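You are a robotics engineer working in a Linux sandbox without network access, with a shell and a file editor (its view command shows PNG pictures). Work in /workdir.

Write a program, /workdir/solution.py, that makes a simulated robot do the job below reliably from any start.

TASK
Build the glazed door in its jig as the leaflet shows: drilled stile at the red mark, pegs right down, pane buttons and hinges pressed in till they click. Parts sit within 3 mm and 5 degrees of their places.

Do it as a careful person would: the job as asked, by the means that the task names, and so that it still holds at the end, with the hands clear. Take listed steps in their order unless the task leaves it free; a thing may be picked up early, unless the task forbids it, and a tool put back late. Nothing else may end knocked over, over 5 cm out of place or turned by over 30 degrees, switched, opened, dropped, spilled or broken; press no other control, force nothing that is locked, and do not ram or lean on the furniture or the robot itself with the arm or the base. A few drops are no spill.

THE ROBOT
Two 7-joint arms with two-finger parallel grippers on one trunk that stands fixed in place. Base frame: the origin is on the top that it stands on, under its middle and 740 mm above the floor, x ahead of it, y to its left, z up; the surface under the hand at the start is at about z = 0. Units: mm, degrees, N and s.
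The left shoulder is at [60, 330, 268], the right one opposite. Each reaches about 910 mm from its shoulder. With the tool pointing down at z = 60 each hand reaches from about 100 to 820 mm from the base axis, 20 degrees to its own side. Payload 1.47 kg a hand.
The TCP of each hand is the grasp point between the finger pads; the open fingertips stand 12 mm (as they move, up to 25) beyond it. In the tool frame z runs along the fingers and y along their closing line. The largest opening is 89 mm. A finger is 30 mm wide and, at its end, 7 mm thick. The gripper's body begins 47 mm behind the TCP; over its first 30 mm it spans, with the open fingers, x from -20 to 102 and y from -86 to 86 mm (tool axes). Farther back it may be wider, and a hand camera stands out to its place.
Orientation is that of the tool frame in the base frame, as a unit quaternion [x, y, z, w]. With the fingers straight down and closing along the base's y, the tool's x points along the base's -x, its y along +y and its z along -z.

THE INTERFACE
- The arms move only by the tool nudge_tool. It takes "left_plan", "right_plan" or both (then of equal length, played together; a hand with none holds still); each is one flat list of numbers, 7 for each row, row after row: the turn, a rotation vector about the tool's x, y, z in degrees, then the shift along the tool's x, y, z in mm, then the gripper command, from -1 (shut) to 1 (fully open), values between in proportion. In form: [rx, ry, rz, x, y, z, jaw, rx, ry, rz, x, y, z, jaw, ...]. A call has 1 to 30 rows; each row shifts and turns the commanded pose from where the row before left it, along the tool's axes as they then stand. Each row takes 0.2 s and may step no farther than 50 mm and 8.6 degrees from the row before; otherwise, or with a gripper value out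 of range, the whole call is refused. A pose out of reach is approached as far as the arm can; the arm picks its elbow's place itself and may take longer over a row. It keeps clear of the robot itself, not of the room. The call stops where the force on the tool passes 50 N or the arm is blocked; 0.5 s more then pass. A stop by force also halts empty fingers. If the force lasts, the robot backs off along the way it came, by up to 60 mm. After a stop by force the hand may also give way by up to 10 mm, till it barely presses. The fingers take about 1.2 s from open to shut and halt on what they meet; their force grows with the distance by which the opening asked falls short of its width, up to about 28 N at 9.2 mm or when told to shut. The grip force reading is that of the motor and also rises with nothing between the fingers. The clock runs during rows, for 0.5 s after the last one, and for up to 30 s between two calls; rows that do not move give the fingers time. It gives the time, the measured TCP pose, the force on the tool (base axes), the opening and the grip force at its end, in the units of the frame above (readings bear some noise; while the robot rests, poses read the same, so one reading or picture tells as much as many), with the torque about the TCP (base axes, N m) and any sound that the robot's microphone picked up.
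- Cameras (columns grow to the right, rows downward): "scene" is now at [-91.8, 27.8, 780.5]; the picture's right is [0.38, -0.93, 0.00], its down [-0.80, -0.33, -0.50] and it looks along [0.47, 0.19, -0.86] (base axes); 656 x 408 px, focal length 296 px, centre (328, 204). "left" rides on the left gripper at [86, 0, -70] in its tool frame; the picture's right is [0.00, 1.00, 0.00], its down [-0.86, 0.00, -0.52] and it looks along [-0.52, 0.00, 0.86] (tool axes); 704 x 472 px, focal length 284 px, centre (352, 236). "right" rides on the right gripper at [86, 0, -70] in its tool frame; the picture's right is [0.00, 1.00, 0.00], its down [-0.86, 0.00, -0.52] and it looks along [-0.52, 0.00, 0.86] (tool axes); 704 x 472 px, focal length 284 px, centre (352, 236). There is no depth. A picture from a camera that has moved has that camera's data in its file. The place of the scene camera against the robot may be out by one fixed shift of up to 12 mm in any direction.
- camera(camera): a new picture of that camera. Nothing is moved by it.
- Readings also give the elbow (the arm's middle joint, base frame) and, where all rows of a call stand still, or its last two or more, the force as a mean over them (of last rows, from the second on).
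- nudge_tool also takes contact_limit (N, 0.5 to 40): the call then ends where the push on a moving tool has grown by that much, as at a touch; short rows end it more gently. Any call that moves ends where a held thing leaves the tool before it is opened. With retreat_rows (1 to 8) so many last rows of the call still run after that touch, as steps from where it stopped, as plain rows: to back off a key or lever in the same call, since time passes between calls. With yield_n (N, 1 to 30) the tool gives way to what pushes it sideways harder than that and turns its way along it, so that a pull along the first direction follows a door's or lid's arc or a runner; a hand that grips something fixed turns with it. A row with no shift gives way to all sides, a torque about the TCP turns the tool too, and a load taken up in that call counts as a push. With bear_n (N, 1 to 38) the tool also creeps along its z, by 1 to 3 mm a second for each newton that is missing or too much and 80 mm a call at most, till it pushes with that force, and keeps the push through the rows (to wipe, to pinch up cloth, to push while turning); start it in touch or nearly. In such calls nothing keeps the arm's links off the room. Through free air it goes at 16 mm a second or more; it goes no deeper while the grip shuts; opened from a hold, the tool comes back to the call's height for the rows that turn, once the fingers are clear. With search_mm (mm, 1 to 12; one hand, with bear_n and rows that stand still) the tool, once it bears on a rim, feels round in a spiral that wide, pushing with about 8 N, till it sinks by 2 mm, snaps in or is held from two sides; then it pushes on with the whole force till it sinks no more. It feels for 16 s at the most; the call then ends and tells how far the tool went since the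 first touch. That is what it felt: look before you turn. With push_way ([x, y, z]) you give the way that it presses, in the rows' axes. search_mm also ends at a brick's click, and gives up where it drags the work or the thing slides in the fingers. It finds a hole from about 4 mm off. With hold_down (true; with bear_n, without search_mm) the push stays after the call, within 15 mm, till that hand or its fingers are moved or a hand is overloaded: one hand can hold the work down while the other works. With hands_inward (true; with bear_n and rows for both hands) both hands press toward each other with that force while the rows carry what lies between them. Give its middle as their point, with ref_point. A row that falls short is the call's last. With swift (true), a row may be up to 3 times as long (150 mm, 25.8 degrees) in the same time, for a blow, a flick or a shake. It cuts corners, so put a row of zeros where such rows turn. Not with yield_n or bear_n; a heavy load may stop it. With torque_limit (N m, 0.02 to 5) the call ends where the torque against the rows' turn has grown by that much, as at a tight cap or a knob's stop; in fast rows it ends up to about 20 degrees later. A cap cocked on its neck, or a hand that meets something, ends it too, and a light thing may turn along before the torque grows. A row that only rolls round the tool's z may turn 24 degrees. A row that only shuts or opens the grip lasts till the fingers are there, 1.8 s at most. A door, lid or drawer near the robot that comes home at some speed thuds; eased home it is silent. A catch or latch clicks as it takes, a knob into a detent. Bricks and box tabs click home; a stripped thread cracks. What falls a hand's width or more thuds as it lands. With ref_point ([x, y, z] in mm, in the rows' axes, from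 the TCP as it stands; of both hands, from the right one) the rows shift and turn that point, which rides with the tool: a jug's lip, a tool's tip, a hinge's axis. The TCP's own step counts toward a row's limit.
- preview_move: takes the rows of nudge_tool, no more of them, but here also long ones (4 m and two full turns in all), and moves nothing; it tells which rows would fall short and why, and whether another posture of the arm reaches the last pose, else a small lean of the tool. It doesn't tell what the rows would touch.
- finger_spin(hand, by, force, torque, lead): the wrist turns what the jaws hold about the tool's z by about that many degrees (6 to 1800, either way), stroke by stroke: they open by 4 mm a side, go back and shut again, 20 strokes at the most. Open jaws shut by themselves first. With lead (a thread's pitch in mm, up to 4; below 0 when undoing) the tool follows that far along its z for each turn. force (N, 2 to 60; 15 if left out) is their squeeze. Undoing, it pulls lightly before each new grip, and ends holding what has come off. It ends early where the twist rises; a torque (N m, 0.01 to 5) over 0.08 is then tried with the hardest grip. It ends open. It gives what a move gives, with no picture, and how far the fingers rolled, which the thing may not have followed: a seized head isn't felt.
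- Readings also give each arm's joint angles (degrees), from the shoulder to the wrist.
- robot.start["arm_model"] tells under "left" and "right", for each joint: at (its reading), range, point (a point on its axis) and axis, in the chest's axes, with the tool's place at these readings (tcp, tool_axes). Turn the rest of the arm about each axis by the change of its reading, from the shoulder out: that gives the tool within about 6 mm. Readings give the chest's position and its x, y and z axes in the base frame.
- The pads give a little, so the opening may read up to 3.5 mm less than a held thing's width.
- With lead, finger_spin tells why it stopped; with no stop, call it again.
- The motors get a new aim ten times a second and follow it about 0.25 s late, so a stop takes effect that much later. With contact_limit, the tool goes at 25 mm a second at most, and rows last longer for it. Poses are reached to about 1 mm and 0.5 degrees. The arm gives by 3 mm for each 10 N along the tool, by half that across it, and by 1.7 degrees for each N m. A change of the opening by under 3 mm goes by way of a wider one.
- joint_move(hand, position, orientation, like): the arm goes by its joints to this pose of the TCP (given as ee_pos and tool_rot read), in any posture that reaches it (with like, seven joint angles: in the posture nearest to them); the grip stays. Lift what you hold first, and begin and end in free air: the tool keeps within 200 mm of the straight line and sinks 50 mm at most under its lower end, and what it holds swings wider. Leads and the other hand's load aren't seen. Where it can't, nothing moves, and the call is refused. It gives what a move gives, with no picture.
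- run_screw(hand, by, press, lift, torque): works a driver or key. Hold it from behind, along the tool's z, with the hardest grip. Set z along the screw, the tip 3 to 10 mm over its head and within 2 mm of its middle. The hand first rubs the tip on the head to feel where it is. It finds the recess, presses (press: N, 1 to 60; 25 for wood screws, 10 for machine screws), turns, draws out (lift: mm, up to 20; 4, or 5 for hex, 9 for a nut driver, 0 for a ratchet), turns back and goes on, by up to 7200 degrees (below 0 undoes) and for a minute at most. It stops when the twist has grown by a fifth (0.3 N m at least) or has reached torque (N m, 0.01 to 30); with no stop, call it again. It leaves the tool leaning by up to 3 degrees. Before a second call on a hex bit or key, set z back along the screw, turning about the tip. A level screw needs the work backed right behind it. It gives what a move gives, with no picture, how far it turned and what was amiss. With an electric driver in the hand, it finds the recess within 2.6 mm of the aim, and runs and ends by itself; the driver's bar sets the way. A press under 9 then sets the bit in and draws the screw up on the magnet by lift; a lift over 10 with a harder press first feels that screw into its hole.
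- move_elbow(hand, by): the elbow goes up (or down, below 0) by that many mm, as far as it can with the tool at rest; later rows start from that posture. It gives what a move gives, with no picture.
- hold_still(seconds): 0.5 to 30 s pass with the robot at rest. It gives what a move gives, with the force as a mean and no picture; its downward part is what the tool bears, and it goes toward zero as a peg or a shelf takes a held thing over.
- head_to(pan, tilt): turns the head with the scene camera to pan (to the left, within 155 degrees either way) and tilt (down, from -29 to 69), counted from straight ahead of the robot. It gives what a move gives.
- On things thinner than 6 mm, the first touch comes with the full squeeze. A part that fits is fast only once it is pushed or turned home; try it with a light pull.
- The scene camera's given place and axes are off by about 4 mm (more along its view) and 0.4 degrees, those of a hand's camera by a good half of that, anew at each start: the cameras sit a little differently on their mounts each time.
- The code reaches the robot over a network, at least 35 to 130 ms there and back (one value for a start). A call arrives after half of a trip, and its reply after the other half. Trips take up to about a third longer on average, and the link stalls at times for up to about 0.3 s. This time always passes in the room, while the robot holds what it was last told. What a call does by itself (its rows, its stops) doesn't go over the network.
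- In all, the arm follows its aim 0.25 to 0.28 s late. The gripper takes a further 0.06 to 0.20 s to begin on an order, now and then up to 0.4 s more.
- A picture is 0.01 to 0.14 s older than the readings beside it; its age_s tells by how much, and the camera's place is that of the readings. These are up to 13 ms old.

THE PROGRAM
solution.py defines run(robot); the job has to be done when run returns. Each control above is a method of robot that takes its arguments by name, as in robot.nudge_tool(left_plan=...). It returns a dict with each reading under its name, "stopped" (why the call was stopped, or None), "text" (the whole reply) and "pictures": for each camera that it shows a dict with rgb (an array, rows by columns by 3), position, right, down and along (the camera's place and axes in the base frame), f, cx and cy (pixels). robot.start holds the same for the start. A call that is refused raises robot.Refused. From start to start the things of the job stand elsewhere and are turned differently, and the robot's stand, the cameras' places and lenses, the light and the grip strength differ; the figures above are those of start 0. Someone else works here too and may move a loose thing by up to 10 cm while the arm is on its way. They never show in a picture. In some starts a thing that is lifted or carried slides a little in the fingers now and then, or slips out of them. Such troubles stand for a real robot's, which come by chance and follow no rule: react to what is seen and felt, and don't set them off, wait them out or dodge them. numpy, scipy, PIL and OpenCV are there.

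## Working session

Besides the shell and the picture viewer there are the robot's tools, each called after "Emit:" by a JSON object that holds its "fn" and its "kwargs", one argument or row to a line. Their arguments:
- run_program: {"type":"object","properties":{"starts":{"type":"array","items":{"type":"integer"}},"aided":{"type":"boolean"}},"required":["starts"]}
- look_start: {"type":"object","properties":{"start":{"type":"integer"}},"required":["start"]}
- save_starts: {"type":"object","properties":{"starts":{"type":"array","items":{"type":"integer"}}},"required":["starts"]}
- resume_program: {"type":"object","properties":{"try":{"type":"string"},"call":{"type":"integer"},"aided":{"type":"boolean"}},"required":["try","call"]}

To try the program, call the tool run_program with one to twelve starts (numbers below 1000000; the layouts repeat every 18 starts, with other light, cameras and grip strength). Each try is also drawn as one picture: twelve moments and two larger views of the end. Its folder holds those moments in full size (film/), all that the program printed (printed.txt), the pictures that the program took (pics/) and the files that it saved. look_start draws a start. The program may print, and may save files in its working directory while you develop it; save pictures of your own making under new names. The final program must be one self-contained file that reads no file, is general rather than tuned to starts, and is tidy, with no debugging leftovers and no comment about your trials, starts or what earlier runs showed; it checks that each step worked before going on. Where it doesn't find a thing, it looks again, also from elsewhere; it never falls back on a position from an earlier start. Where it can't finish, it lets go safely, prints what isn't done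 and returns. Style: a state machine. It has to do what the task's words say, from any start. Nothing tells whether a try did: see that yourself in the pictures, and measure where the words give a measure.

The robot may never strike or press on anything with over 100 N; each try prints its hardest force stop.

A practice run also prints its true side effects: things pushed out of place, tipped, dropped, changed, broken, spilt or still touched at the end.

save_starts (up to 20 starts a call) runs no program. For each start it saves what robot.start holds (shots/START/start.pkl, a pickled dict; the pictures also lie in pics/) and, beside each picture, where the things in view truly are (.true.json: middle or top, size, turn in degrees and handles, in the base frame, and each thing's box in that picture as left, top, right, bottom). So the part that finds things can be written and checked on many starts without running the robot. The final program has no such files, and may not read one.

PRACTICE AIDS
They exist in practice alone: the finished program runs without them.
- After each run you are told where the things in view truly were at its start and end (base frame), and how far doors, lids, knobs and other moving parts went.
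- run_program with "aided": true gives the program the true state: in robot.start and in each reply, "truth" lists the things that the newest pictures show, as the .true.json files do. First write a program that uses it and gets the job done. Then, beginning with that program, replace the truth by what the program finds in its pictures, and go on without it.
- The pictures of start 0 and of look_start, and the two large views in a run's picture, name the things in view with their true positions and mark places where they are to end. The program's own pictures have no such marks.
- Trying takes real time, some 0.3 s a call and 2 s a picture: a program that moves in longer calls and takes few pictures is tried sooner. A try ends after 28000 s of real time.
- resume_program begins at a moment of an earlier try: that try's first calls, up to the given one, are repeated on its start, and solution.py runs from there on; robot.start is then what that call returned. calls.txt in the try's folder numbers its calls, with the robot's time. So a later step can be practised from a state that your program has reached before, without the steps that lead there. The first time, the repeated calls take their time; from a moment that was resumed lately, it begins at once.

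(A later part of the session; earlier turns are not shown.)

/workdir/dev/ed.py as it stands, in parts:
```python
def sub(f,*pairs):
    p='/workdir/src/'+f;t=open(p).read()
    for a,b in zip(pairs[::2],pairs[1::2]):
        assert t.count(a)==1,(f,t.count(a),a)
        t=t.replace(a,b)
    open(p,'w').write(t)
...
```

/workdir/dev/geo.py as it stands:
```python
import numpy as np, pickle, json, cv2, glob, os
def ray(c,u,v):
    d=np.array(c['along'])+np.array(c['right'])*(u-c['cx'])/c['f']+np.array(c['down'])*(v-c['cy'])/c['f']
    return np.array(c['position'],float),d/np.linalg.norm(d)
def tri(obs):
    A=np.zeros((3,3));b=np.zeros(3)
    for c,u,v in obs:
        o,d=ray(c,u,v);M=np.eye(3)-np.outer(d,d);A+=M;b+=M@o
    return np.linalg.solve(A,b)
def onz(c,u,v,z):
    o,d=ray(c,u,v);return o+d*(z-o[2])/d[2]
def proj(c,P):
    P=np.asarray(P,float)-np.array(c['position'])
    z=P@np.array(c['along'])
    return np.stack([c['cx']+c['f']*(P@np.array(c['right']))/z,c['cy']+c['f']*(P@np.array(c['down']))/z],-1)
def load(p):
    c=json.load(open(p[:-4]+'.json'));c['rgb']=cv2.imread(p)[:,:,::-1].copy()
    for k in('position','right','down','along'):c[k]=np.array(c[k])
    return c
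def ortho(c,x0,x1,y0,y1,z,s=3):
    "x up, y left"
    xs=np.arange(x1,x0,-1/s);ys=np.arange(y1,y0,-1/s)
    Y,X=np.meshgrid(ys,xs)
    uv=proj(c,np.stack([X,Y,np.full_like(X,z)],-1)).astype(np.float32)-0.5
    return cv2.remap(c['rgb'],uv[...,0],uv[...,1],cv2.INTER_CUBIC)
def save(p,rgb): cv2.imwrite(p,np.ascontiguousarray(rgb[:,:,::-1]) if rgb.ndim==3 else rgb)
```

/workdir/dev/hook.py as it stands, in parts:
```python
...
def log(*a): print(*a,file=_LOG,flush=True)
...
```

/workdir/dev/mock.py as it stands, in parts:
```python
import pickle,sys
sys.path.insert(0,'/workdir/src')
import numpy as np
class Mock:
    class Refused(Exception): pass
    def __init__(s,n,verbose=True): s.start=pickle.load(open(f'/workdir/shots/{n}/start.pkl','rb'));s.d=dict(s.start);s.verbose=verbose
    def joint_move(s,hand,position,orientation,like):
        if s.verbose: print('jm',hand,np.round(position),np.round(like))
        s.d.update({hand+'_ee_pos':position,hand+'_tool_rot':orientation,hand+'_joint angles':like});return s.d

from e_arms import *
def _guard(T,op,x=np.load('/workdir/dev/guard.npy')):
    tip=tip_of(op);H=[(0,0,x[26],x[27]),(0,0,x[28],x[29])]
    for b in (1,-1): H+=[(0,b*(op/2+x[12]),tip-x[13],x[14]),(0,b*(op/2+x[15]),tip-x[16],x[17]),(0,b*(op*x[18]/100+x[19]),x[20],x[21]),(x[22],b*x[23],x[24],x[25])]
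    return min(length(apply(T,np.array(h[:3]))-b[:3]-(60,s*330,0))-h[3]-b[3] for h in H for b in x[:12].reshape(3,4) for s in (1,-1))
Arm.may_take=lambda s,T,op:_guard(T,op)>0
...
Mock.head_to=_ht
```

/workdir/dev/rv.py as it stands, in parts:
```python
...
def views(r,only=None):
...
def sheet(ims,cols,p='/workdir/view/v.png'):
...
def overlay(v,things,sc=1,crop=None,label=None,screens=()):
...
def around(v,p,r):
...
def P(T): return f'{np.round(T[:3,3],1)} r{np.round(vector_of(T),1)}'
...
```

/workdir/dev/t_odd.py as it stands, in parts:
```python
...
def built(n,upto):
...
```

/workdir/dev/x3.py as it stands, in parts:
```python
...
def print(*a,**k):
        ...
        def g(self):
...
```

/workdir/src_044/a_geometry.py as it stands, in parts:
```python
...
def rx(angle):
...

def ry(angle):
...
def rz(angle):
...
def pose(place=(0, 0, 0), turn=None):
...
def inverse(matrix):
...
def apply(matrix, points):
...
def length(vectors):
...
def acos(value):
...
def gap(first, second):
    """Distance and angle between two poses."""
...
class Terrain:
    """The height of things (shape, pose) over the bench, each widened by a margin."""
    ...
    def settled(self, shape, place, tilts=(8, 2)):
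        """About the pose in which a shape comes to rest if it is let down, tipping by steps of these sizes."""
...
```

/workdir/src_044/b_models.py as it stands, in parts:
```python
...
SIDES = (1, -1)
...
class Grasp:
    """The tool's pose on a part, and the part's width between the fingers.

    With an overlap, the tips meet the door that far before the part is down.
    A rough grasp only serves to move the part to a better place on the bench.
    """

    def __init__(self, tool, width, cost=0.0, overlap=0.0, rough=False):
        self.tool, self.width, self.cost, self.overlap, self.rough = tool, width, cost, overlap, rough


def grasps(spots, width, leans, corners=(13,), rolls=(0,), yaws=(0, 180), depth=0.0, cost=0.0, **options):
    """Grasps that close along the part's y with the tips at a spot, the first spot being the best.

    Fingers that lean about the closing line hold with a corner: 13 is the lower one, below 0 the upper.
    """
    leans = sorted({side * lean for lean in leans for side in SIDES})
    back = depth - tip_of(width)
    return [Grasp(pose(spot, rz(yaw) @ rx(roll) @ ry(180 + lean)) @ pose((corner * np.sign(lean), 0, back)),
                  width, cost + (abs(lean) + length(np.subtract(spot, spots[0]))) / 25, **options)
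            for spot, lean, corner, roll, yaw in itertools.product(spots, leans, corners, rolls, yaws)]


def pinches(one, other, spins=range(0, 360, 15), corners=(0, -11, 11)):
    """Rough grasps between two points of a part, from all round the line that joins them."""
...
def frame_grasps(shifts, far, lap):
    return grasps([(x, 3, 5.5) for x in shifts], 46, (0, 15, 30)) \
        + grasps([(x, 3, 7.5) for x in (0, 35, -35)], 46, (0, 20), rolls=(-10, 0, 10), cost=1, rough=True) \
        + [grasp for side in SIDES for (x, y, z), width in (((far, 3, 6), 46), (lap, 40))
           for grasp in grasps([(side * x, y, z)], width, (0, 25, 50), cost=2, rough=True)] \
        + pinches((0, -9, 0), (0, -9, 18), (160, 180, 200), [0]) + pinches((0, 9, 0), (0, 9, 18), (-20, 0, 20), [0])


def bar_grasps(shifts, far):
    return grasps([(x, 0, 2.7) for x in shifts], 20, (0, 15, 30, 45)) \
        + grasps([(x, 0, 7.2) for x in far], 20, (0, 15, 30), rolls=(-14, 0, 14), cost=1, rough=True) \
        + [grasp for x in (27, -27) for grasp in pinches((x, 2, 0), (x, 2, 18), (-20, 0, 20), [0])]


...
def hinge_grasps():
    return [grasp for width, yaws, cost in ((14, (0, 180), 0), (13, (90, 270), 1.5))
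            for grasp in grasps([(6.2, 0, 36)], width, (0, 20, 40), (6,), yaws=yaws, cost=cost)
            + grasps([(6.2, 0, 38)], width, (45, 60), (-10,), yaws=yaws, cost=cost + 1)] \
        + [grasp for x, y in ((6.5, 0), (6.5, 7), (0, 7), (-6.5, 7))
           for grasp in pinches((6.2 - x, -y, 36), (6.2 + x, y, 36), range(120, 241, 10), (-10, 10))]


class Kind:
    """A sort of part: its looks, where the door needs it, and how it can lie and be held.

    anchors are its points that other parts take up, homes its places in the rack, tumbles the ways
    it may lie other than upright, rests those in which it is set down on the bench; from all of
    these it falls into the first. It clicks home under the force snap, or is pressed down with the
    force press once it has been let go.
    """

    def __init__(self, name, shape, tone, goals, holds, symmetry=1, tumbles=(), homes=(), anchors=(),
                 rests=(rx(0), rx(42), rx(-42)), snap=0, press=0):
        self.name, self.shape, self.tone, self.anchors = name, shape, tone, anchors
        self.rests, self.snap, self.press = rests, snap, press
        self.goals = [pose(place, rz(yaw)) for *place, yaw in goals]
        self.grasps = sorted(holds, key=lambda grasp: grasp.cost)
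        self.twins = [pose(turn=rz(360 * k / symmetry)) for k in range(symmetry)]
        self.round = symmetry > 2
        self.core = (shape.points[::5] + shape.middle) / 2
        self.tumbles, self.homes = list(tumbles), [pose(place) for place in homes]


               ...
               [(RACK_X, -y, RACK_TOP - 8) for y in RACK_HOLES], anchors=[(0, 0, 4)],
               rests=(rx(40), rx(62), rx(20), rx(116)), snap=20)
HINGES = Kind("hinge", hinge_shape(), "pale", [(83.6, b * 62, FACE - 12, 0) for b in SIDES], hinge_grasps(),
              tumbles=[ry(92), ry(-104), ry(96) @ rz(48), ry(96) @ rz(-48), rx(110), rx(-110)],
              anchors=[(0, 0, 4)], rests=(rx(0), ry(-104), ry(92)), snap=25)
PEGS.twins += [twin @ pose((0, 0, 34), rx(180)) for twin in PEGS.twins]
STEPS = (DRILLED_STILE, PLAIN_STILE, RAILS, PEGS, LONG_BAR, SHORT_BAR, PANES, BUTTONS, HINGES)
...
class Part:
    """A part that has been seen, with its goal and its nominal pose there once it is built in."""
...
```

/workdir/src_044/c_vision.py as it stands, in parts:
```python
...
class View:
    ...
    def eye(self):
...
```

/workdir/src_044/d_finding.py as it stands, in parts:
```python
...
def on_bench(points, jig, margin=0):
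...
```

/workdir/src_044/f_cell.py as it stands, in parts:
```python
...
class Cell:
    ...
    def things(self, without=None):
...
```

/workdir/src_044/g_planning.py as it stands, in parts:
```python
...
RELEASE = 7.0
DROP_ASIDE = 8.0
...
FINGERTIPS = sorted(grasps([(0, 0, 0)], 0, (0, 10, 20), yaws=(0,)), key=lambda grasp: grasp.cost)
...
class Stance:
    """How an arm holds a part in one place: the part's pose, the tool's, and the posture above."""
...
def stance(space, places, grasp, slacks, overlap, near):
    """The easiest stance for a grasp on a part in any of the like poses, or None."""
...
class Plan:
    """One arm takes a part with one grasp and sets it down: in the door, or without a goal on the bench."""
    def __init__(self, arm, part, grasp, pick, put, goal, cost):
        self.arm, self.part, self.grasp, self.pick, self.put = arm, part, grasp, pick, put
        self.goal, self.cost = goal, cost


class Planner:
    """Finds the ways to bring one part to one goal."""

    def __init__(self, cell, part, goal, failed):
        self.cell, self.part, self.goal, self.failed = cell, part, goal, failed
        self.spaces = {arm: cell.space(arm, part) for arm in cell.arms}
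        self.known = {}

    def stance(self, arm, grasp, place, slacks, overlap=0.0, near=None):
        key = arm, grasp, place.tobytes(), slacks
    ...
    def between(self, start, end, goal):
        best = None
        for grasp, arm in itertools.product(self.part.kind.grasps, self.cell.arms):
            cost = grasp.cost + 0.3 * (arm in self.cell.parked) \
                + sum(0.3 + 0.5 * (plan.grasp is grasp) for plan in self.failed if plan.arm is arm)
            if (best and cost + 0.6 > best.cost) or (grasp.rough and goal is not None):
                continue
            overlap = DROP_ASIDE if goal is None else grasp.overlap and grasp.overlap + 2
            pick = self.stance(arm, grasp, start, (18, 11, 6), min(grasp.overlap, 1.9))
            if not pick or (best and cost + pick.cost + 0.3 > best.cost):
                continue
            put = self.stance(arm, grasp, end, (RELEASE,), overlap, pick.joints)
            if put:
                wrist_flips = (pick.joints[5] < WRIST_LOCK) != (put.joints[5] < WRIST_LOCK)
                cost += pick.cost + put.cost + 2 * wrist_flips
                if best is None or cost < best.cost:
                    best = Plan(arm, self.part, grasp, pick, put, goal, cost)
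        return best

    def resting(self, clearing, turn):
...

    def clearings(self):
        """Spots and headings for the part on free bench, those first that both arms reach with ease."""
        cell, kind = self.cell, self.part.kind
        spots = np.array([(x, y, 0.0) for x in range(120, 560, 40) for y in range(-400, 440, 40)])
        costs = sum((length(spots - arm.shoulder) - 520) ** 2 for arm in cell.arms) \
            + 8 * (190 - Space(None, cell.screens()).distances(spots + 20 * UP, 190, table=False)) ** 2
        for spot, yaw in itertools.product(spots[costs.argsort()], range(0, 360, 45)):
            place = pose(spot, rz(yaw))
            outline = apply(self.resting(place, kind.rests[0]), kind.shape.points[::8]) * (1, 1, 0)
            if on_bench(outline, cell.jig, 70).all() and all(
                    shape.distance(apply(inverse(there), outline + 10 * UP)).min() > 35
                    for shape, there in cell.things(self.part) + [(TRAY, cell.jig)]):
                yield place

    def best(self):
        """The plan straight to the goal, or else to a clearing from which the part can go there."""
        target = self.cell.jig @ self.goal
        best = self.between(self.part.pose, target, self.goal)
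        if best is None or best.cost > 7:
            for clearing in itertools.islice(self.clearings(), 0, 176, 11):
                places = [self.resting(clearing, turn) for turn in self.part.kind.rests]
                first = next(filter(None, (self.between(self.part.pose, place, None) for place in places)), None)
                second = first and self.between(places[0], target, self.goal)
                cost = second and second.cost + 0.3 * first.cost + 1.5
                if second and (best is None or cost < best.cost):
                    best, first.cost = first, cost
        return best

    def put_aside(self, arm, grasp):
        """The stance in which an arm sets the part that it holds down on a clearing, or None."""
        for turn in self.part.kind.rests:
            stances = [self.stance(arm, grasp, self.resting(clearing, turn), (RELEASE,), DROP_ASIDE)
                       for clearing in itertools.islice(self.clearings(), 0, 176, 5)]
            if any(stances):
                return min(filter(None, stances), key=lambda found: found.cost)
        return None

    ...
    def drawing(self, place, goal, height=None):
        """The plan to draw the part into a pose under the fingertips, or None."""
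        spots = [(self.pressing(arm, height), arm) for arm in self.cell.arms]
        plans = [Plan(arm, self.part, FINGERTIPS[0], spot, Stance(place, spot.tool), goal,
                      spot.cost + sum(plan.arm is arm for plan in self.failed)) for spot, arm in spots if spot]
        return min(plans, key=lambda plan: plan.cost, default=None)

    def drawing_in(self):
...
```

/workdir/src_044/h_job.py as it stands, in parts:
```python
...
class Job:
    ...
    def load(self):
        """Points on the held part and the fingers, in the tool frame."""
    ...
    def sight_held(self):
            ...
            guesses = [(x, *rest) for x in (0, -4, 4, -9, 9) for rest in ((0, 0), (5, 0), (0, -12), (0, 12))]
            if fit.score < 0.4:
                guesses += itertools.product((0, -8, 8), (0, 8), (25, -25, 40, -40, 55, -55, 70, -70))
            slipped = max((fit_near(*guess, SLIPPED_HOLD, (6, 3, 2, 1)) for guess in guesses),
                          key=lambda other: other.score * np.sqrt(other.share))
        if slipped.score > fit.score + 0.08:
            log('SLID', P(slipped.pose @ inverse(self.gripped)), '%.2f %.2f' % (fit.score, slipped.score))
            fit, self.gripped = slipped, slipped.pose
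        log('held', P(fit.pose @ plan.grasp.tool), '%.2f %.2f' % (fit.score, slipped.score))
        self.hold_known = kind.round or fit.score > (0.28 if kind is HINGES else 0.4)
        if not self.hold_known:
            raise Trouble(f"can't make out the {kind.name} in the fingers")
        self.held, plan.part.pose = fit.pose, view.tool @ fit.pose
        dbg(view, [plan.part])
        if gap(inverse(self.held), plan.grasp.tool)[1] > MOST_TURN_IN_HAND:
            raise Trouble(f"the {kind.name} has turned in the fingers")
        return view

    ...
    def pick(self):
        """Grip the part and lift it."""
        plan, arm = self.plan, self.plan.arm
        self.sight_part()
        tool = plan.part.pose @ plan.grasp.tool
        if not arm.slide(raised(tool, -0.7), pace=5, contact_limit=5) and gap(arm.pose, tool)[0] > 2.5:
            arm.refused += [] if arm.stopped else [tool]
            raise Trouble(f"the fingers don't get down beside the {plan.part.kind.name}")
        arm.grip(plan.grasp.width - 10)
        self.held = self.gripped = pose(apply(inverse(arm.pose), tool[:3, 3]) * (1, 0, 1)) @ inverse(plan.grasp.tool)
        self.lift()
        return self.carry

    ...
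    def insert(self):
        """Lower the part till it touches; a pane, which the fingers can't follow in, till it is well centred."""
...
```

View /workdir/view/v.png

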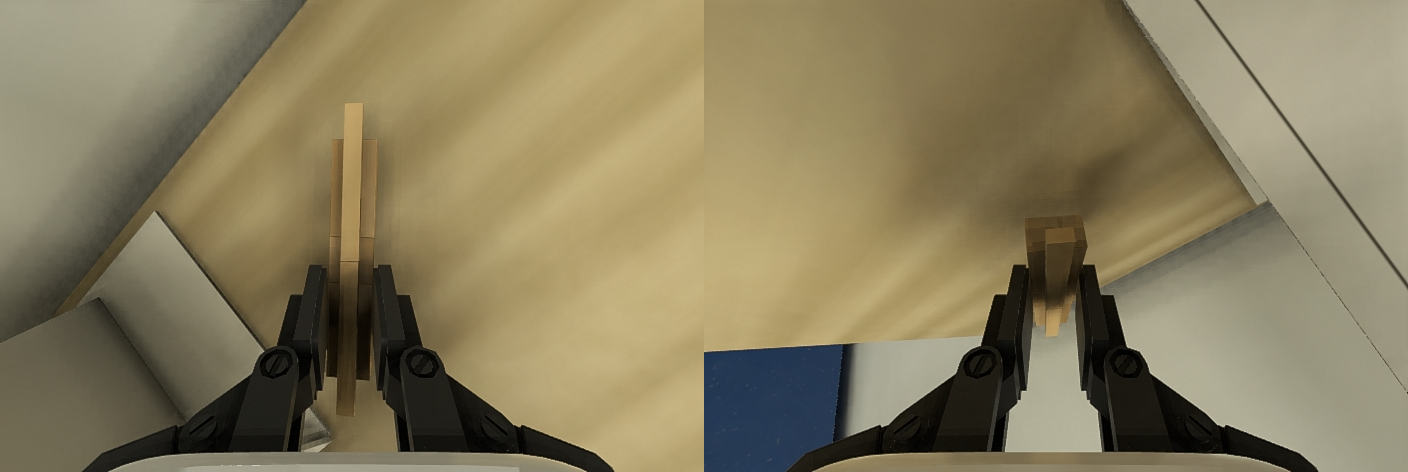

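```bash
cd /workdir && for s in 91 101; do echo == $s; awk '/approach.*hinge/{f=1} f' runs/045_start$s/log.txt | grep -E "STATE (approach|give|put_back|draw)|TROUBLE|INSPECT|PLACED|SLID|held|predicted|SURVEY [0-3] " | cut -c1-140 | head -34; done
```

```text
== 91
STATE approach 1001 hinge left [ 6. -0. 61.] lean 0 cost 1.1 
held [-1.2 -0.2 -1.8] r[-0.2  0.9 -0. ] 0.49 0.45
  predicted [  2.  -6.  32. 146.   5.  40.  30.] 26 16.0
held [-1.9 -0.2 -1.6] r[-0.3  0.7 -0.1] 0.52 0.60
held [-1.8 -0.2 -1.7] r[-0.3  0.6 -0.1] 0.52 0.59
  #1017 t870.1 r1684 nudge l [370.0, 122.3, 77.8] F [-2.1, 1.4, 1.6] w 14.8  {'bear_n': 25, 'search_mm': 2} the left tool went since the fir
PLACED hinge [-1.   0.1  0. ] r[0.  0.  0.1] 0.67 0.77
STATE approach 1021 hinge left [ 6. -0. 61.] lean 0 cost 0.4 
held [ 0.8 -0.1  0.3] r[-0.2  0.1 -0.1] 0.54 0.58
  predicted [ 14.   9.  34. 130.  -8.  43.  53.] 32 12.0
SLID [-13.7  -0.4  15.4] r[-0.3 63.4  0.2] 0.18 0.48
held [-13.1  -0.4  15.1] r[-0.3 63.4  0.2] 0.48 0.48
TROUBLE the hinge has turned in the fingers
held [1.  0.1 0.1] r[ 0.1  0.4 -0.2] 0.43 0.47
  predicted [  53.   30.    5.  113. -108.   10.  116.] 17 -10.0
SLID [13.4 -0.2 11.1] r[-0.  -8.4 -0.1] 0.21 0.43
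held [13.4 -0.2 11.1] r[-0.  -8.4 -0.1] 0.43 0.43
SLID [ 3.7 -0.   0.4] r[ 0.  -3.9 -0.2] 0.45 0.55
held [16.3 -0.3 12.4] r[ -0.  -12.4  -0.3] 0.55 0.55
INSPECT hinge [ 379. -219.    9.] 2.20 -> ([376.5, -218.5, 9.2], 'tilt 104 0.53 1.01')
STATE approach 1069 hinge left [30.  0. 38.] lean 60 cost 4.5 stage
held [ 1.4 -0.2 -0. ] r[-0.2 -0.3  0.3] 0.45 0.46
  predicted [ -4.  29. -50. 165. -92. -66.  -7.] 32 51.0
held [ 1.5 -0.  -0. ] r[-0.2 -0.5  0.2] 0.55 0.55
held [0.2 0.  0.3] r[-0.  -0.4  0. ] 0.51 0.58
INSPECT hinge [339. 341.   9.] 3.00 -> ([340.4, 339.3, 9.3], 'tilt 104 0.57 1.05')
STATE approach 1114 hinge left [29.  0. 42.] lean 50 cost 4.7 stage
held [ 1.   0.  -0.1] r[-0.2 -0.4  0.2] 0.53 0.59
  predicted [ 49.  59.  39.  96.  53. -51. -56.] 36 59.0
SLID [0.  0.8 1.2] r[ 0.3 -0.8 -0. ] 0.54 0.62
held [0.2 0.8 1.4] r[ 0.3 -0.8 -0. ] 0.62 0.62
held [0.2 1.1 1.4] r[ 0.5 -0.9  0.1] 0.53 0.52
INSPECT hinge [ 379. -299.    9.] 3.00 -> ([380.1, -298.6, 9.0], 'tilt 104 0.49 0.96')
STATE approach 1143 hinge right [30.  0. 38.] lean 60 cost 3.8 stage
== 101
STATE approach 1003 hinge left [ 6. -0. 61.] lean 0 cost 0.9 
held [-0.4 -0.4 -1. ] r[-0.2  0.7 -0.1] 0.52 0.53
  predicted [  2.  -7.  32. 146.   6.  40.  29.] 24 25.0
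held [-0.7 -0.2 -1.1] r[-0.1  1.2 -0. ] 0.57 0.58
held [-0.7 -0.2 -1.1] r[-0.1  1.2 -0.1] 0.57 0.57
  #1019 t888.7 r1619 nudge l [369.2, 121.9, 78.9] F [-1.1, 1.2, 0.2] w 15.0  {'bear_n': 25, 'search_mm': 2} the left tool went since the fir
PLACED hinge [-0.7 -0.7  0. ] r[0. 0. 0.] 0.61 0.77
STATE approach 1023 hinge left [ 6.  0. 61.] lean 0 cost 1.0 
held [-1.1 -0.2 -0.9] r[-0.1 -0.  -0. ] 0.43 0.43
  predicted [  14.    9.   34.  131.   -7.   42. -127.] 28 39.0
SLID [16.7  0.3 13.2] r[  0.1 -39.7   0.3] 0.12 0.50
held [17.   0.3 12.4] r[  0.1 -39.7   0.3] 0.50 0.50
TROUBLE the hinge has turned in the fingers
SLID [-9.2  0.8  5.9] r[0.1 4.7 0.1] 0.51 0.64
held [-9.2  0.8  5.9] r[0.1 4.7 0.1] 0.64 0.64
  predicted [ -21.    7.    8.  133.   18.   72. -158.] 22 7.0
held [-8.9  0.8  6. ] r[0.1 4.8 0.3] 0.50 0.54
held [-9.1  0.8  6.2] r[0.1 4.7 0.3] 0.53 0.59
INSPECT hinge [361. 321.  30.] 1.91 -> ([360.8, 320.4, 29.5], 'tilt 1 0.53 0.96')
STATE approach 1058 hinge left [ 6. -0. 61.] lean 0 cost 0.8 
held [ 1.6 -0.2 -0.7] r[-0.2  0.4 -0.1] 0.56 0.58
  predicted [ 24.   9.  24. 130.  -5.  42.  51.] 21 12.0
  #1068 t958.0 r1757 nudge l [401.8, 59.9, 99.5] F [-1.7, -0.6, 0.1] w 3.9 [ 18   6  20 134  -3  41  40]  stopped in row 19 (left hand): the
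TROUBLE the left arm was stopped on its way: stopped in row 19 (left hand): the held thing left the tool; the commanded pose is now the meas
INSPECT hinge [398.  60.  69.] 3.00 -> ([468.1, 128.4, 18.5], 'tilt 109 0.26 0.53')
INSPECT hinge [274.  74.  46.] 1.58 -> ([230.4, 34.3, 18.1], 'tilt 119 0.22 0.37')
INSPECT hinge [468. 134.  17.] 1.41 -> ([462.0, 129.3, 21.7], 'tilt 109 0.50 0.82')
STATE draw_away 1086
INSPECT hinge [462. 174.  22.] 3.00 -> ([462.3, 131.4, 22.4], 'tilt 108 0.51 0.82')
STATE draw_away 1101
INSPECT hinge [462.  86.  22.] 3.00 -> ([465.5, 122.1, 20.7], 'tilt 104 0.60 0.90')
STATE draw_away 1114
INSPECT hinge [465. 167.  21.] 3.00 -> ([465.6, 124.7, 20.7], 'tilt 105 0.53 0.87')
STATE draw_away 1129
```

```bash
cd /workdir && for s in 91 101 96; do echo == $s; awk '/approach.*hinge/{f=1} f' runs/045_start$s/log.txt | grep -E "STATE (approach|give|put_back|draw)|TROUBLE|INSPECT|PLACED" | cut -c1-110 | tail -n +$([ $s = 96 ] && echo 1 || echo 11) | head -$([ $s = 101 ] && echo 0 || echo 24); done; grep "#108[0-6] pic" runs/045_start101/log.txt
```

```text
== 91
INSPECT hinge [ 419. -301.    9.] 3.00 -> ([418.8, -299.8, 8.8], 'tilt 104 0.52 1.00')
STATE approach 1166 hinge right [29.  0. 42.] lean 50 cost 3.9 stage
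INSPECT hinge [ 499. -341.    9.] 3.00 -> ([500.0, -340.6, 8.1], 'tilt 104 0.50 0.98')
STATE approach 1188 hinge right [30.  0. 38.] lean 60 cost 3.7 stage
INSPECT hinge [ 419. -301.    9.] 3.00 -> ([419.2, -300.8, 8.3], 'tilt 104 0.50 0.98')
STATE approach 1210 hinge right [29.  0. 42.] lean 50 cost 3.9 stage
INSPECT hinge [ 499. -341.    9.] 3.00 -> ([498.8, -340.8, 8.5], 'tilt 103 0.48 0.96')
STATE approach 1233 hinge right [30.  0. 38.] lean 60 cost 3.7 stage
INSPECT hinge [ 419. -301.    9.] 3.00 -> ([419.6, -301.0, 8.8], 'tilt 104 0.52 1.00')
STATE approach 1255 hinge right [30.  0. 38.] lean 60 cost 3.5 stage
INSPECT hinge [ 419. -301.    9.] 3.00 -> ([419.9, -300.0, 8.7], 'tilt 104 0.52 0.99')
STATE approach 1277 hinge right [29.  0. 42.] lean 50 cost 3.9 stage
INSPECT hinge [ 499. -341.    9.] 3.00 -> ([500.3, -340.3, 7.5], 'tilt 104 0.52 0.99')
STATE approach 1298 hinge right [29.  0. 42.] lean 50 cost 4.0 stage
INSPECT hinge [ 499. -341.    9.] 3.00 -> ([499.8, -341.1, 8.6], 'tilt 104 0.50 0.98')
STATE approach 1320 hinge right [30.  0. 38.] lean 60 cost 3.7 stage
INSPECT hinge [ 419. -301.    9.] 3.00 -> ([419.1, -301.6, 8.7], 'tilt 104 0.52 1.00')
STATE approach 1342 hinge right [30.  0. 38.] lean 60 cost 3.5 stage
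INSPECT hinge [ 419. -301.    9.] 3.00 -> ([420.2, -301.4, 8.9], 'tilt 104 0.52 1.00')
STATE approach 1364 hinge right [30.  0. 38.] lean 60 cost 3.5 stage
INSPECT hinge [ 419. -301.    9.] 3.00 -> ([420.7, -301.3, 8.9], 'tilt 104 0.49 0.97')
STATE approach 1386 hinge right [30.  0. 38.] lean 60 cost 3.5 stage
INSPECT hinge [ 419. -301.    9.] 3.00 -> ([419.7, -300.6, 8.9], 'tilt 104 0.51 0.99')
STATE give_up 1408
== 101
== 96
STATE approach 718 hinge left [ 9. -0. 62.] lean 20 cost 2.2 
TROUBLE the hinge isn't where it was
INSPECT hinge [671. 418.  30.] 2.03 -> ([671.2, 418.0, 28.2], 'tilt 2 0.46 0.84')
STATE approach 731 hinge left [ 9. -0. 62.] lean 20 cost 3.1 
PLACED hinge [-1.2 -0.1  0. ] r[0.  0.  0.8] 0.61 0.75
STATE approach 750 hinge left [ 6. -0. 61.] lean 0 cost 0.6 
TROUBLE the hinge has turned in the fingers
TROUBLE the hinge has turned in the fingers
TROUBLE the hinge has turned in the fingers
INSPECT hinge [320. 361.  30.] 2.02 -> ([328.3, 380.6, 13.4], 'tilt 91 0.51 0.98')
STATE approach 852 hinge left [-17.   0.  38.] lean 60 cost 3.9 stage
INSPECT hinge [ 480. -170.   13.] 3.00 -> ([480.0, -169.0, 13.0], 'tilt 92 0.58 1.05')
STATE approach 925 hinge right [-17.   0.  38.] lean 60 cost 3.8 stage
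INSPECT hinge [ 541. -259.   13.] 3.00 -> ([541.8, -258.8, 12.0], 'tilt 91 0.56 1.05')
STATE approach 965 hinge right [-20.   0.  42.] lean 60 cost 4.1 stage
INSPECT hinge [190. 120.  13.] 3.00 -> ([192.4, 119.8, 19.2], 'tilt 74 0.56 1.02')
STATE approach 1031 hinge right [-17.   0.  42.] lean 50 cost 3.5 stage
INSPECT hinge [ 480. -199.   30.] 3.00 -> ([479.0, -198.4, 29.6], 'tilt 0 0.62 1.02')
STATE approach 1052 hinge right [ 6. -0. 61.] lean 0 cost 0.8 
PLACED hinge [-0.1  0.5  0. ] r[0.  0.  0.1] 0.64 0.77
  #1080 pic 172 left
  #1082 pic 173 left
  #1084 pic 174 left
  #1086 pic 175 left
```

```bash
cd /workdir && cat > /tmp/v.py <<'E'
import sys;sys.path.insert(0,'/workdir/dev')
from rv import *
vs=views('045_start101',[174,175])
s=pickle.load(open('/workdir/runs/045_start101/state1086.pkl','rb'))
h=[p for p in s[2] if p[0]==8 and p[2] is None][0][1]
print(P(inverse(s[0])@h), (inverse(s[0])@h)[:3,:3])
sheet([overlay(v,[(HINGES.shape,h)],2.5,around(v,h[:3,3]+h[:3,2]*30,110)) for v in vs],2)
E
python3 /tmp/v.py; cat dev/t_plan.py | head -40
```

```text
[180.9  40.3  32.1] r[-80.8  83.8  57.1] [[-0.   -1.    0.05]
 [-0.32  0.05  0.95]
 [-0.95 -0.01 -0.32]]
from rv import *
from mock import Mock
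import json,time
from multiprocessing import Pool
JIGS={**{n:(330,110,0) for n in(0,5,6,8)},**{n:(280,60,0) for n in(1,2,3,9,11,15,17)},**{n:(330,10,0) for n in(10,12,16)},13:(330,-90,0),14:(330,-290,0),4:(474,-290,45),7:(509,-325,45)}
HING={1:[(265,412,-81),(145,496,60)],10:[(253,521,124),(214,383,-6)],4:[(35,550,0),(239,271,90)],7:[(38,561,0),(276,352,45)],0:[(85,390,107)]}
def layout(n):
    r=Mock(n,False);c=Cell(r);x,y,a=JIGS[n];c.jig=pose((x,y,0),rz(a));th={}
    if os.path.exists(f'/workdir/dev/lay/{n}.pkl'):
        c.jig,ps=pickle.load(open(f'/workdir/dev/lay/{n}.pkl','rb'));c.parts=[Part(STEPS[k],p) for k,p in ps];return c
    for cam in['scene','left','right']:
        for t in json.load(open(f'../shots/{n}/pics/000_{cam}.true.json'))['things']: th[(t['name'],tuple(t['centre']))]=t
    K={'drilled hinge stile':DRILLED_STILE,'plain stile':PLAIN_STILE,'door rail':RAILS,'long glazing bar':LONG_BAR,'short glazing bar':SHORT_BAR,'corner peg':PEGS,'frosted pane':PANES,'pane button':BUTTONS}
    for t in th.values():
        k=K.get(t['name'])
        if k and not t['tilt']: c.parts.append(Part(k,pose(t['centre'],rz(t['yaw']+180))@pose(-k.shape.middle)))
    for x,y,a in HING.get(n,[]): c.parts.append(Part(HINGES,c.jig@pose((x,y,0),rz(a))))
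    if n==10: c.parts.append(Part(BUTTONS,c.jig@pose((123.3,-20.4,12.5),turn_of((74.8,69.5,66.3)))))
    return c
def job(n):
    c=layout(n);s=f'{n}:';T0=time.time();cnt=[0];jm=c.robot.joint_move
    def f(**k): cnt[0]+=1;return jm(**k)
    c.robot.joint_move=f
    for k in STEPS:
        s+=' '+k.name[:2].upper()
        for g in k.goals:
          for _ in range(3):
            loose=[p for p in c.parts if p.kind is k and p.goal is None]
            if not loose: break
            part=min(loose,key=lambda p:gap(p.pose,c.jig@g)[0]+1000*(not p.level))
            p=Planner(c,part,g,[]).best()
            if p is None: s+=f' NONE{part.pose[:2,3].round()}';part.pose=c.jig@g;part.goal=g;break
            a=p.arm;c.take_turn(a);s+=f' {a.side[0]}'+(f'/{acos(-p.grasp.tool[2,2]):.0f}' if p.grasp.tool[2,2]>-.999 else '')+('' if p.goal is not None else 'S')
            if c.other(a) not in c.parked: s+='!PARK'
            if not c.travel(a,p.pick.joints,p.pick.hover): s+='!GO';a.joints=p.pick.joints
            a.opening=p.grasp.width;c.robot.d[a.side+'_grip_width']=a.opening
            held=inverse(p.grasp.tool);load=np.vstack([apply(held,k.shape.points[::3]),finger_points(a.opening)]);ter=Terrain(c.things(part),12)
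            up=raised(p.pick.tool,np.clip(c.lifts(p.pick.tool[None],load,ter)[0],2,62));q=a.follow([up]);a.aim=up
            if q is not None: a.joints=q[0]
            def sl(*tools,**o): a.joints=a.follow(tools)[-1];a.aim=tools[-1];sl.n=len(tools);sl.h=max(apply(t,load)[:,2].min() for t in tools);return True
```

View /workdir/view/v.png

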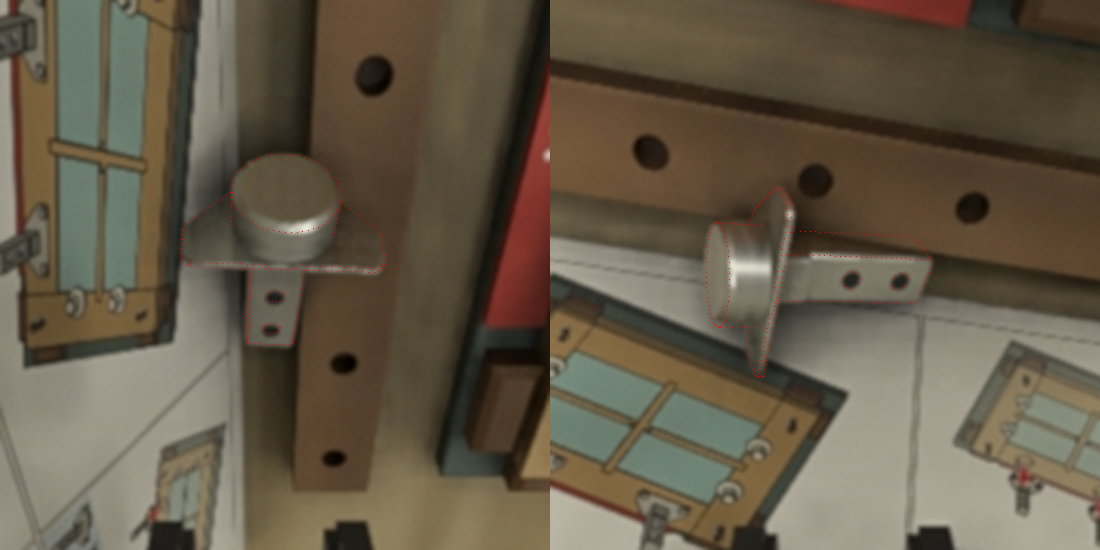

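```bash
cd /workdir && cat dev/t_odd.py | cut -c1-220; cat dev/ed.py | head -20; ls dev/lay
```

```text
from t_plan import *
def built(n,upto):
    c=layout(n);c.parts=[p for p in c.parts if p.kind in STEPS[upto+1:]]
    for k in STEPS[:upto]:
        for g in k.goals: q=Part(k,c.jig@g);q.goal=g;c.parts.append(q)
    return c
def one(a):
    ki,where,ti,seed=a;rng=np.random.default_rng(seed+ti*7+ki*100);k=STEPS[ki];n=[0,1,7,13,4,2][seed%6];c=built(n,ki);turn=([np.eye(3)]+k.tumbles)[ti]
    sp=Space(None,c.things())
    for _ in range(3000):
        x,y,z={'gap':(rng.uniform(122,144),rng.uniform(-160,160),0),'bed':(rng.uniform(-50,50),rng.uniform(-90,90),12),'face':(rng.uniform(-95,95),rng.uniform(-130,130),30),'table':(rng.uniform(-100,250),rng.uniform(-300
        T=c.jig@pose((x,y,z),rz(rng.uniform(0,360)))@pose(-UP*((k.shape.corners-k.shape.middle)@turn[2]).min(),turn)@pose(-k.shape.middle)
        if sp.distances(apply(T,k.shape.points),3).min()>-.3 and (where!='table' or Space(None,c.screens()).distances(T[None,:3,3]+20*UP,99,False)[0]>60): break
    else: return '-'
    p=Part(k,T,3);c.parts.append(p);t=time.time();pl=Planner(c,p,k.goals[seed%len(k.goals)],[]).best();t=time.time()-t
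    return (f'NONE{n}' if pl is None else f'{"S" if pl.goal is None else ""}{pl.grasp.width:.0f}/{acos(-pl.pick.tool[2,2]):.0f}')+(f'({t:.0f}s)' if t>25 else '')
if __name__=='__main__':
  with Pool(2) as P_:
    for a in sys.argv[1:]:
        ki,where,tis,N=a.split(':')
        for ti in tis: print(STEPS[int(ki)].name,where,ti,*P_.map(one,[(int(ki),where,int(ti),s) for s in range(int(N))],1),flush=True)
def sub(f,*pairs):
    p='/workdir/src/'+f;t=open(p).read()
    for a,b in zip(pairs[::2],pairs[1::2]):
        assert t.count(a)==1,(f,t.count(a),a)
        t=t.replace(a,b)
    open(p,'w').write(t)
def between(f,a,b,new):
    p='/workdir/src/'+f;t=open(p).read();i=t.index(a);j=t.index(b,i+1) if b else len(t)
    open(p,'w').write(t[:i]+new+t[j:])
0.pkl
1.pkl
13.pkl
17.pkl
2.pkl
4.pkl
7.pkl
```

```bash
cd /workdir && python3 - <<'E'
import sys;sys.path.insert(0,'dev')
from ed import *
sub('b_models.py',
'''    A rough grasp only serves to move the part to a better place on the bench.
    """

    def __init__(self, tool, width, cost=0.0, overlap=0.0, rough=False):
        self.tool, self.width, self.cost, self.overlap, self.rough = tool, width, cost, overlap, rough
''','''    A rough grasp only serves to move the part to a better place on the bench.
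    Fingers that come askew square the part up as they shut, so that it ends in the grasp called shut.
    """

    def __init__(self, tool, width, cost=0.0, overlap=0.0, rough=False, shut=None):
        self.tool, self.width, self.cost, self.overlap, self.rough = tool, width, cost, overlap, rough
        self.shut = shut or self
''',
'''corners=(13,), rolls=(0,), yaws''','''corners=(13,), yaws''',
'''rz(yaw) @ rx(roll) @ ry(180 + lean))''','''rz(yaw) @ ry(180 + lean))''',
'''            for spot, lean, corner, roll, yaw in itertools.product(spots, leans, corners, rolls, yaws)]
''','''            for spot, lean, corner, yaw in itertools.product(spots, leans, corners, yaws)]


def skew_grasps(spots, width, leans, roll):
    """Rough grasps whose closing line may also be rolled about the part's length."""
    return [Grasp(pose(spots[0], rx(angle)) @ inverse(pose(spots[0])) @ grasp.tool, width, grasp.cost, 0, True, grasp)
            for grasp in grasps(spots, width, leans, cost=1) for angle in (0, -roll, roll)]
''',
"grasps([(x, 3, 7.5) for x in (0, 35, -35)], 46, (0, 20), rolls=(-10, 0, 10), cost=1, rough=True)","skew_grasps([(x, 3, 7.5) for x in (0, 35, -35)], 46, (0, 20), 10)",
"grasps([(x, 0, 7.2) for x in far], 20, (0, 15, 30), rolls=(-14, 0, 14), cost=1, rough=True)","skew_grasps([(x, 0, 7.2) for x in far], 20, (0, 15, 30), 14)",
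'''range(120, 241, 10), (-10, 10))]
''','''range(120, 241, 10), (-10, 10))] \\
        + [grasp for side in SIDES
           for grasp in pinches((0, -12.9, 5.5), (0, 12.9, 5.5), side * np.arange(0, 91, 18), [side * 11])] \\
        + [grasp for x in (3, 9) for grasp in pinches((x, 0, 0), (x, 0, 60.2), range(10, 360, 20), [0])] \\
        + pinches((-7.5, 0, 0), (-7.5, 0, 12.8), (70, 90, 110), [0])
''',
'''    it may lie other than upright, rests those in which it is set down on the bench; from all of
    these it falls into the first. It clicks home under the force snap, or is pressed down with the
    force press once it has been let go.''','''    it may lie other than upright, rests those in which it is set down on the bench; from all of
    these it falls into the first, while in the makeshifts it stays as it is laid. It clicks home
    under the force snap, or is pressed down with the force press once it has been let go.''',
"rx(-42)), snap=0","rx(-42)), makeshifts=(), snap=0",
"self.rests, self.snap, self.press = rests, snap, press","self.rests, self.makeshifts, self.snap, self.press = rests, makeshifts, snap, press",
"rests=(rx(40), rx(62), rx(20), rx(116)), snap=20","rests=(rx(40), rx(62), rx(20)), makeshifts=(rx(116),), snap=20",
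"rests=(rx(0), ry(-104), ry(92)), snap=25","rests=(rx(0),), makeshifts=(ry(-104), ry(92)), snap=25")
sub('g_planning.py',"put = self.stance(arm, grasp, end,","put = self.stance(arm, grasp.shut, end,",
"        for turn in self.part.kind.rests:\n","        for turn in self.part.kind.rests + self.part.kind.makeshifts:\n",
"for clearing in itertools.islice(self.clearings(), 0, 176, 5)]","for clearing in self.clearings[::5]]",
"    def clearings(self):\n","    @functools.cached_property\n    def clearings(self):\n",
"        cell, kind = self.cell, self.part.kind\n        spots","        cell, kind, found = self.cell, self.part.kind, []\n        spots",
"            if on_bench(outline, cell.jig, 70).all() and all(","            if len(found) < 176 and on_bench(outline, cell.jig, 70).all() and all(",
"                yield place\n","                found.append(place)\n        return found\n")
between('g_planning.py','    def best(self):','    def put_aside','''    def onward(self, start):
        """The plan from a pose straight to the goal, or else to a clearing from which the part can go there."""
        target = self.cell.jig @ self.goal
        plans = [self.between(start, target, self.goal)]
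        for clearing in [] if plans[0] and plans[0].cost < 7 else self.clearings[::11]:
            places = [self.resting(clearing, turn) for turn in self.part.kind.rests]
            first = next(filter(None, (self.between(start, place, None) for place in places)), None)
            plans.append(first and first.then(self.between(places[0], target, self.goal)))
        return cheapest(plans)

    def best(self):
        """The plan for the part as it lies, if need be by way of a makeshift."""
        start = self.part.pose

        def by_way_of(place):
            first = self.between(start, place, None)
            return first and first.then(self.onward(place))

        return self.onward(start) or cheapest(by_way_of(self.resting(clearing, turn))
                                              for turn in self.part.kind.makeshifts for clearing in self.clearings[::11])

''')
sub('g_planning.py','''        self.goal, self.cost = goal, cost

''','''        self.goal, self.cost = goal, cost

    def then(self, sequel):
        """This plan, costed as the first of two; None if it has no sequel."""
        return sequel and Plan(self.arm, self.part, self.grasp, self.pick, self.put, None,
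                               1.5 + 0.3 * self.cost + sequel.cost)


def cheapest(options):
    return min(filter(None, options), key=lambda option: option.cost, default=None)

''',
'''            stances = [self.stance(arm, grasp, self.resting(clearing, turn), (RELEASE,), DROP_ASIDE)
                       for clearing in self.clearings[::5]]
            if any(stances):
                return min(filter(None, stances), key=lambda found: found.cost)
''','''            found = cheapest(self.stance(arm, grasp, self.resting(clearing, turn), (RELEASE,), DROP_ASIDE)
                             for clearing in self.clearings[::5])
            if found:
                return found
''',
'''        plans = [Plan(arm, self.part, FINGERTIPS[0], spot, Stance(place, spot.tool), goal,
                      spot.cost + sum(plan.arm is arm for plan in self.failed)) for spot, arm in spots if spot]
        return min(plans, key=lambda plan: plan.cost, default=None)
''','''        return cheapest(Plan(arm, self.part, FINGERTIPS[0], spot, Stance(place, spot.tool), goal,
                             spot.cost + sum(plan.arm is arm for plan in self.failed)) for spot, arm in spots if spot)
''')
sub('h_job.py','''        self.held = self.gripped = pose(apply(inverse(arm.pose), tool[:3, 3]) * (1, 0, 1)) @ inverse(plan.grasp.tool)
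''','''        missed_by = apply(inverse(arm.pose), tool[:3, 3]) * (1, 0, 1)
        self.held = self.gripped = pose(missed_by) @ inverse(plan.grasp.shut.tool)
''',"if gap(inverse(self.held), plan.grasp.tool)[1]","if gap(inverse(self.held), plan.grasp.shut.tool)[1]",
"log('held', P(fit.pose @ plan.grasp.tool)","log('held', P(fit.pose @ plan.grasp.shut.tool)",
"fit.score > (0.28 if kind is HINGES else 0.4)","fit.score > (0.28 if kind is HINGES or len(self.failed) > 1 else 0.4)")
E
cat > dev/t_hin.py <<'E'
from t_odd import *
def one(a):
    ki,where,seed=a;rng=np.random.default_rng(seed+len(where)*1000);k=STEPS[ki];n=[0,1,7,13,4,2][seed%6];c=built(n,ki);ti=rng.integers(1,len(k.tumbles)+1);turn=([np.eye(3)]+k.tumbles)[ti]
    ter=Terrain(c.things())
    x,y={'door':(rng.uniform(-90,110),rng.uniform(-150,150)),'rack':(rng.uniform(120,170),rng.uniform(-150,150)),'groove':(rng.uniform(172,188),rng.uniform(-150,150)),'table':(rng.uniform(-100,200),rng.uniform(200,450))}[where]
    T=ter.settled(k.shape,c.jig@pose((x,y,50),rz(rng.uniform(0,360))@turn)@pose(-k.shape.middle))
    p=Part(k,T,3);c.parts.append(p);s=f'{seed}:'
    for _ in range(4):
        t=time.time();pl=Planner(c,p,k.goals[seed%len(k.goals)],[]).best();t=time.time()-t
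        s+=('NONE' if pl is None else f'{pl.grasp.width:.0f}/{acos(-pl.pick.tool[2,2]):.0f}/{acos(-pl.put.tool[2,2]):.0f}')+(f'({t:.0f}s)' if t>15 else '')
        if pl is None or pl.goal is not None: return s
        p.pose=Terrain([]).settled(k.shape,pl.put.place,[0]);s+='>'
    return s+'LOOP'
if __name__=='__main__':
  with Pool(2) as P_:
    for a in sys.argv[1:]:
        ki,where,N=a.split(':')
        print(STEPS[int(ki)].name,where,*P_.map(one,[(int(ki),where,s) for s in range(int(N))],1),flush=True)
E
cd dev && nproc && time OMP_NUM_THREADS=1 timeout 560 python3 t_hin.py 8:table:12 8:door:12 8:rack:12 8:groove:12 2>&1 | tail -20
```

```text
2
hinge table 0:19/55/40>14/0/0 1:14/47/45>14/0/0 2:13/65/45>14/0/0 3:14/64/40>14/0/0 4:14/32/60>14/0/0 5:NONE 6:14/44/60>14/0/0 7:14/36/60>14/0/0 8:60/11/60>14/52/40>14/0/0 9:19/36/60>14/0/0 10:14/64/40>14/0/0 11:60/2/2>14/52/40>14/0/0
hinge door 0:13/52/50>14/0/0 1:13/64/45>14/0/0 2:13/11/20>14/52/40>14/0/0 3:60/9/2>14/52/40>14/0/0 4:19/40/60>14/0/0 5:NONE 6:14/65/40>14/0/0 7:13/43/60>14/0/0 8:14/48/45>14/0/0 9:13/56/60>14/0/0 10:14/50/45>14/0/0 11:19/57/40>14/0/0
hinge rack 0:26/43/4>14/64/40>14/0/0 1:60/40/24>14/64/40>14/0/0 2:26/1/16>14/52/40>14/0/0 3:14/51/40>14/0/0 4:NONE 5:13/66/45>14/0/0 6:14/60/45>14/0/0 7:NONE 8:13/11/2>14/52/40>14/0/0 9:NONE 10:NONE 11:NONE
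hinge groove 0:NONE 1:NONE 2:13/56/20>14/52/40>14/0/0 3:13/20/2>14/52/40>14/0/0 4:13/46/20>14/32/60>14/0/0 5:26/13/4>14/64/40>14/0/0 6:NONE 7:14/59/45>14/0/0 8:19/49/60>14/0/0 9:26/44/14>14/64/40>14/0/0 10:NONE 11:NONE
real	2m6.228s
user	3m44.650s
sys	0m1.015s
```

```bash
cd /workdir/dev && python3 - <<'E'
t=open('t_hin.py').read()
t=t.replace("        if pl is None or pl.goal","""        if pl is None:
            Q=Planner(c,p,k.goals[0],[]);L=inverse(c.jig)@p.pose;ok=[(a.side[0],round(g.width)) for g in k.grasps for a in c.arms if Q.stance(a,g,p.pose,(18,11,6),0)]
            s+=f'[lay{n} t{ti} {apply(L,k.shape.middle).round()} z{L[:3,2].round(1)} x{L[:3,0].round(1)} {len(ok)} {set(ok)}]\\n'
        if pl is None or pl.goal""").replace("for s in range(int(N))]","for s in (range(int(N)) if N.isdigit() else eval(N))]")
open('t_hin.py','w').write(t)
E
OMP_NUM_THREADS=1 timeout 560 python3 t_hin.py 8:table:5, 8:door:5, 8:rack:4,7,9,10,11 8:groove:0,1,6,10,11 2>&1 | grep -v "^$" | tail -20
```

```text
hinge table 5:NONE[lay2 t5 [-64. 230.  17.] z[-0.4 -0.8 -0.4] x[ 0.9 -0.5  0. ] 0 set()]
hinge door 5:NONE[lay2 t6 [-29.  42.  46.] z[-0.6  0.8 -0.4] x[0.8 0.6 0. ] 0 set()]
hinge rack 4:NONE[lay4 t5 [ 128. -113.   19.] z[ 0.2 -0.9 -0.5] x[ 0.9 -0.1  0.5] 2 {('l', 26), ('r', 26)}]
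 7:NONE[lay1 t5 [126. -93.  24.] z[ 0.2 -0.7 -0.6] x[0.9 0.3 0. ] 0 set()]
 9:NONE[lay13 t5 [143.  60.  25.] z[ 0.8 -0.6 -0.2] x[0.6 0.7 0.5] 10 {('l', 60), ('r', 13), ('r', 60)}]
 10:NONE[lay4 t3 [ 161. -119.   24.] z[ 0.9 -0.4 -0.2] x[ 0.3  0.9 -0.1] 0 set()]
 11:NONE[lay2 t3 [153.  66.  25.] z[-0.8  0.4 -0.4] x[-0.4 -0.9 -0.3] 4 {('r', 13), ('l', 13)}]
hinge groove 0:NONE[lay0 t5 [177.  66.  24.] z[ 0.1 -0.8 -0.6] x[1.  0.  0.1] 4 {('l', 26)}]
 1:NONE[lay1 t6 [ 175. -122.   26.] z[ 0.8 -0.4 -0.5] x[-0.6 -0.8 -0.2] 0 set()]
 6:NONE[lay0 t6 [174.  21.  29.] z[ 0.3 -0.9 -0.2] x[-0.9 -0.2 -0.5] 4 {('l', 60), ('r', 60)}]
 10:NONE[lay4 t6 [182.  78.  41.] z[-0.6 -0.4 -0.7] x[-0.6  0.8 -0. ] 0 set()]
 11:NONE[lay2 t4 [183. -35.  36.] z[-0.8  0.3 -0.4] x[ 0.4  0.9 -0.2] 5 {('r', 13), ('l', 13)}]
```

```bash
cd /workdir && python3 - <<'E'
import sys;sys.path.insert(0,'dev')
from ed import *
sub('b_models.py','''        + [grasp for x, y in ((6.5, 0), (6.5, 7), (0, 7), (-6.5, 7))
           for grasp in pinches((6.2 - x, -y, 36), (6.2 + x, y, 36), range(120, 241, 10), (-10, 10))] \\
''','''        + [grasp for x, y in ((6.5, 0), (6.5, 7), (0, 7), (-6.5, 7))
           for ways in ((range(120, 241, 10), (-10, 10)), ((75, 90, 105, 255, 270, 285), [0]))
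           for grasp in pinches((6.2 - x, -y, 36), (6.2 + x, y, 36), *ways)] \\
''')
between('g_planning.py','    def best(self):','    def put_aside','''    def best(self):
        """The plan for the part; failing a better one, by way of a makeshift, or just out into the open."""
        start, clearings = self.part.pose, self.clearings[::11]

        def by_way_of(place):
            first = self.between(start, place, None)
            return first and first.then(self.onward(place))

        return self.onward(start) \\
            or cheapest(by_way_of(self.resting(spot, turn)) for turn in self.part.kind.makeshifts for spot in clearings) \\
            or cheapest(self.between(start, self.resting(spot, start[:3, :3]), None) for spot in clearings)

''')
sub('g_planning.py',"        for turn in self.part.kind.rests + self.part.kind.makeshifts:\n","        for turn in (*self.part.kind.rests, *self.part.kind.makeshifts, self.part.pose[:3, :3]):\n")
E
cd dev; time OMP_NUM_THREADS=1 timeout 570 python3 t_hin.py 8:table:5, 8:door:5, 8:rack:4,7,9,10,11,12,13,14,15,16,17,18,19 8:groove:0,1,6,10,11,12,13,14,15,16,17,18,19 2>&1 | grep -v "^$" | tail -20
```

```text
hinge table 5:13/6/6>13/6/6>13/6/6>13/6/6>LOOP
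hinge door 5:13/6/6>13/6/6>13/66/45>14/0/0
hinge rack 4:26/62/62>19/18/41>14/64/40>14/0/0 7:NONE[lay1 t5 [126. -93.  24.] z[ 0.2 -0.7 -0.6] x[0.9 0.3 0. ] 0 set()]
 9:19/19/41>14/64/40>14/0/0 10:13/13/13>13/41/60>14/0/0 11:13/27/27>13/16/16>13/16/16>13/16/16>LOOP 12:13/58/40>14/0/0 13:14/54/45>14/0/0 14:14/56/40>14/0/0 15:13/16/16>13/56/45>14/0/0 16:13/12/20>14/32/60>14/0/0 17:13/10/10>60/27/60>14/32/60>14/0/0 18:19/68/40>14/0/0 19:13/5/5>13/65/45>14/0/0
hinge groove 0:26/53/53>26/57/40>14/64/40>14/0/0 1:NONE[lay1 t6 [ 175. -122.   26.] z[ 0.8 -0.4 -0.5] x[-0.6 -0.8 -0.2] 0 set()]
 6:60/10/10>13/42/20>14/32/60>14/0/0 10:19/51/41>14/44/60>14/0/0 11:13/17/17>13/17/17>13/17/17>13/17/17>LOOP 12:14/40/40>14/0/0 13:13/35/20>14/52/40>14/0/0 14:13/64/45>14/0/0 15:14/35/45>14/0/0 16:13/9/20>14/32/60>14/0/0 17:26/12/14>14/64/40>14/0/0 18:13/11/20>14/32/60>14/0/0 19:13/62/20>14/52/40>14/0/0
real	1m53.487s
user	3m22.735s
sys	0m0.481s
```

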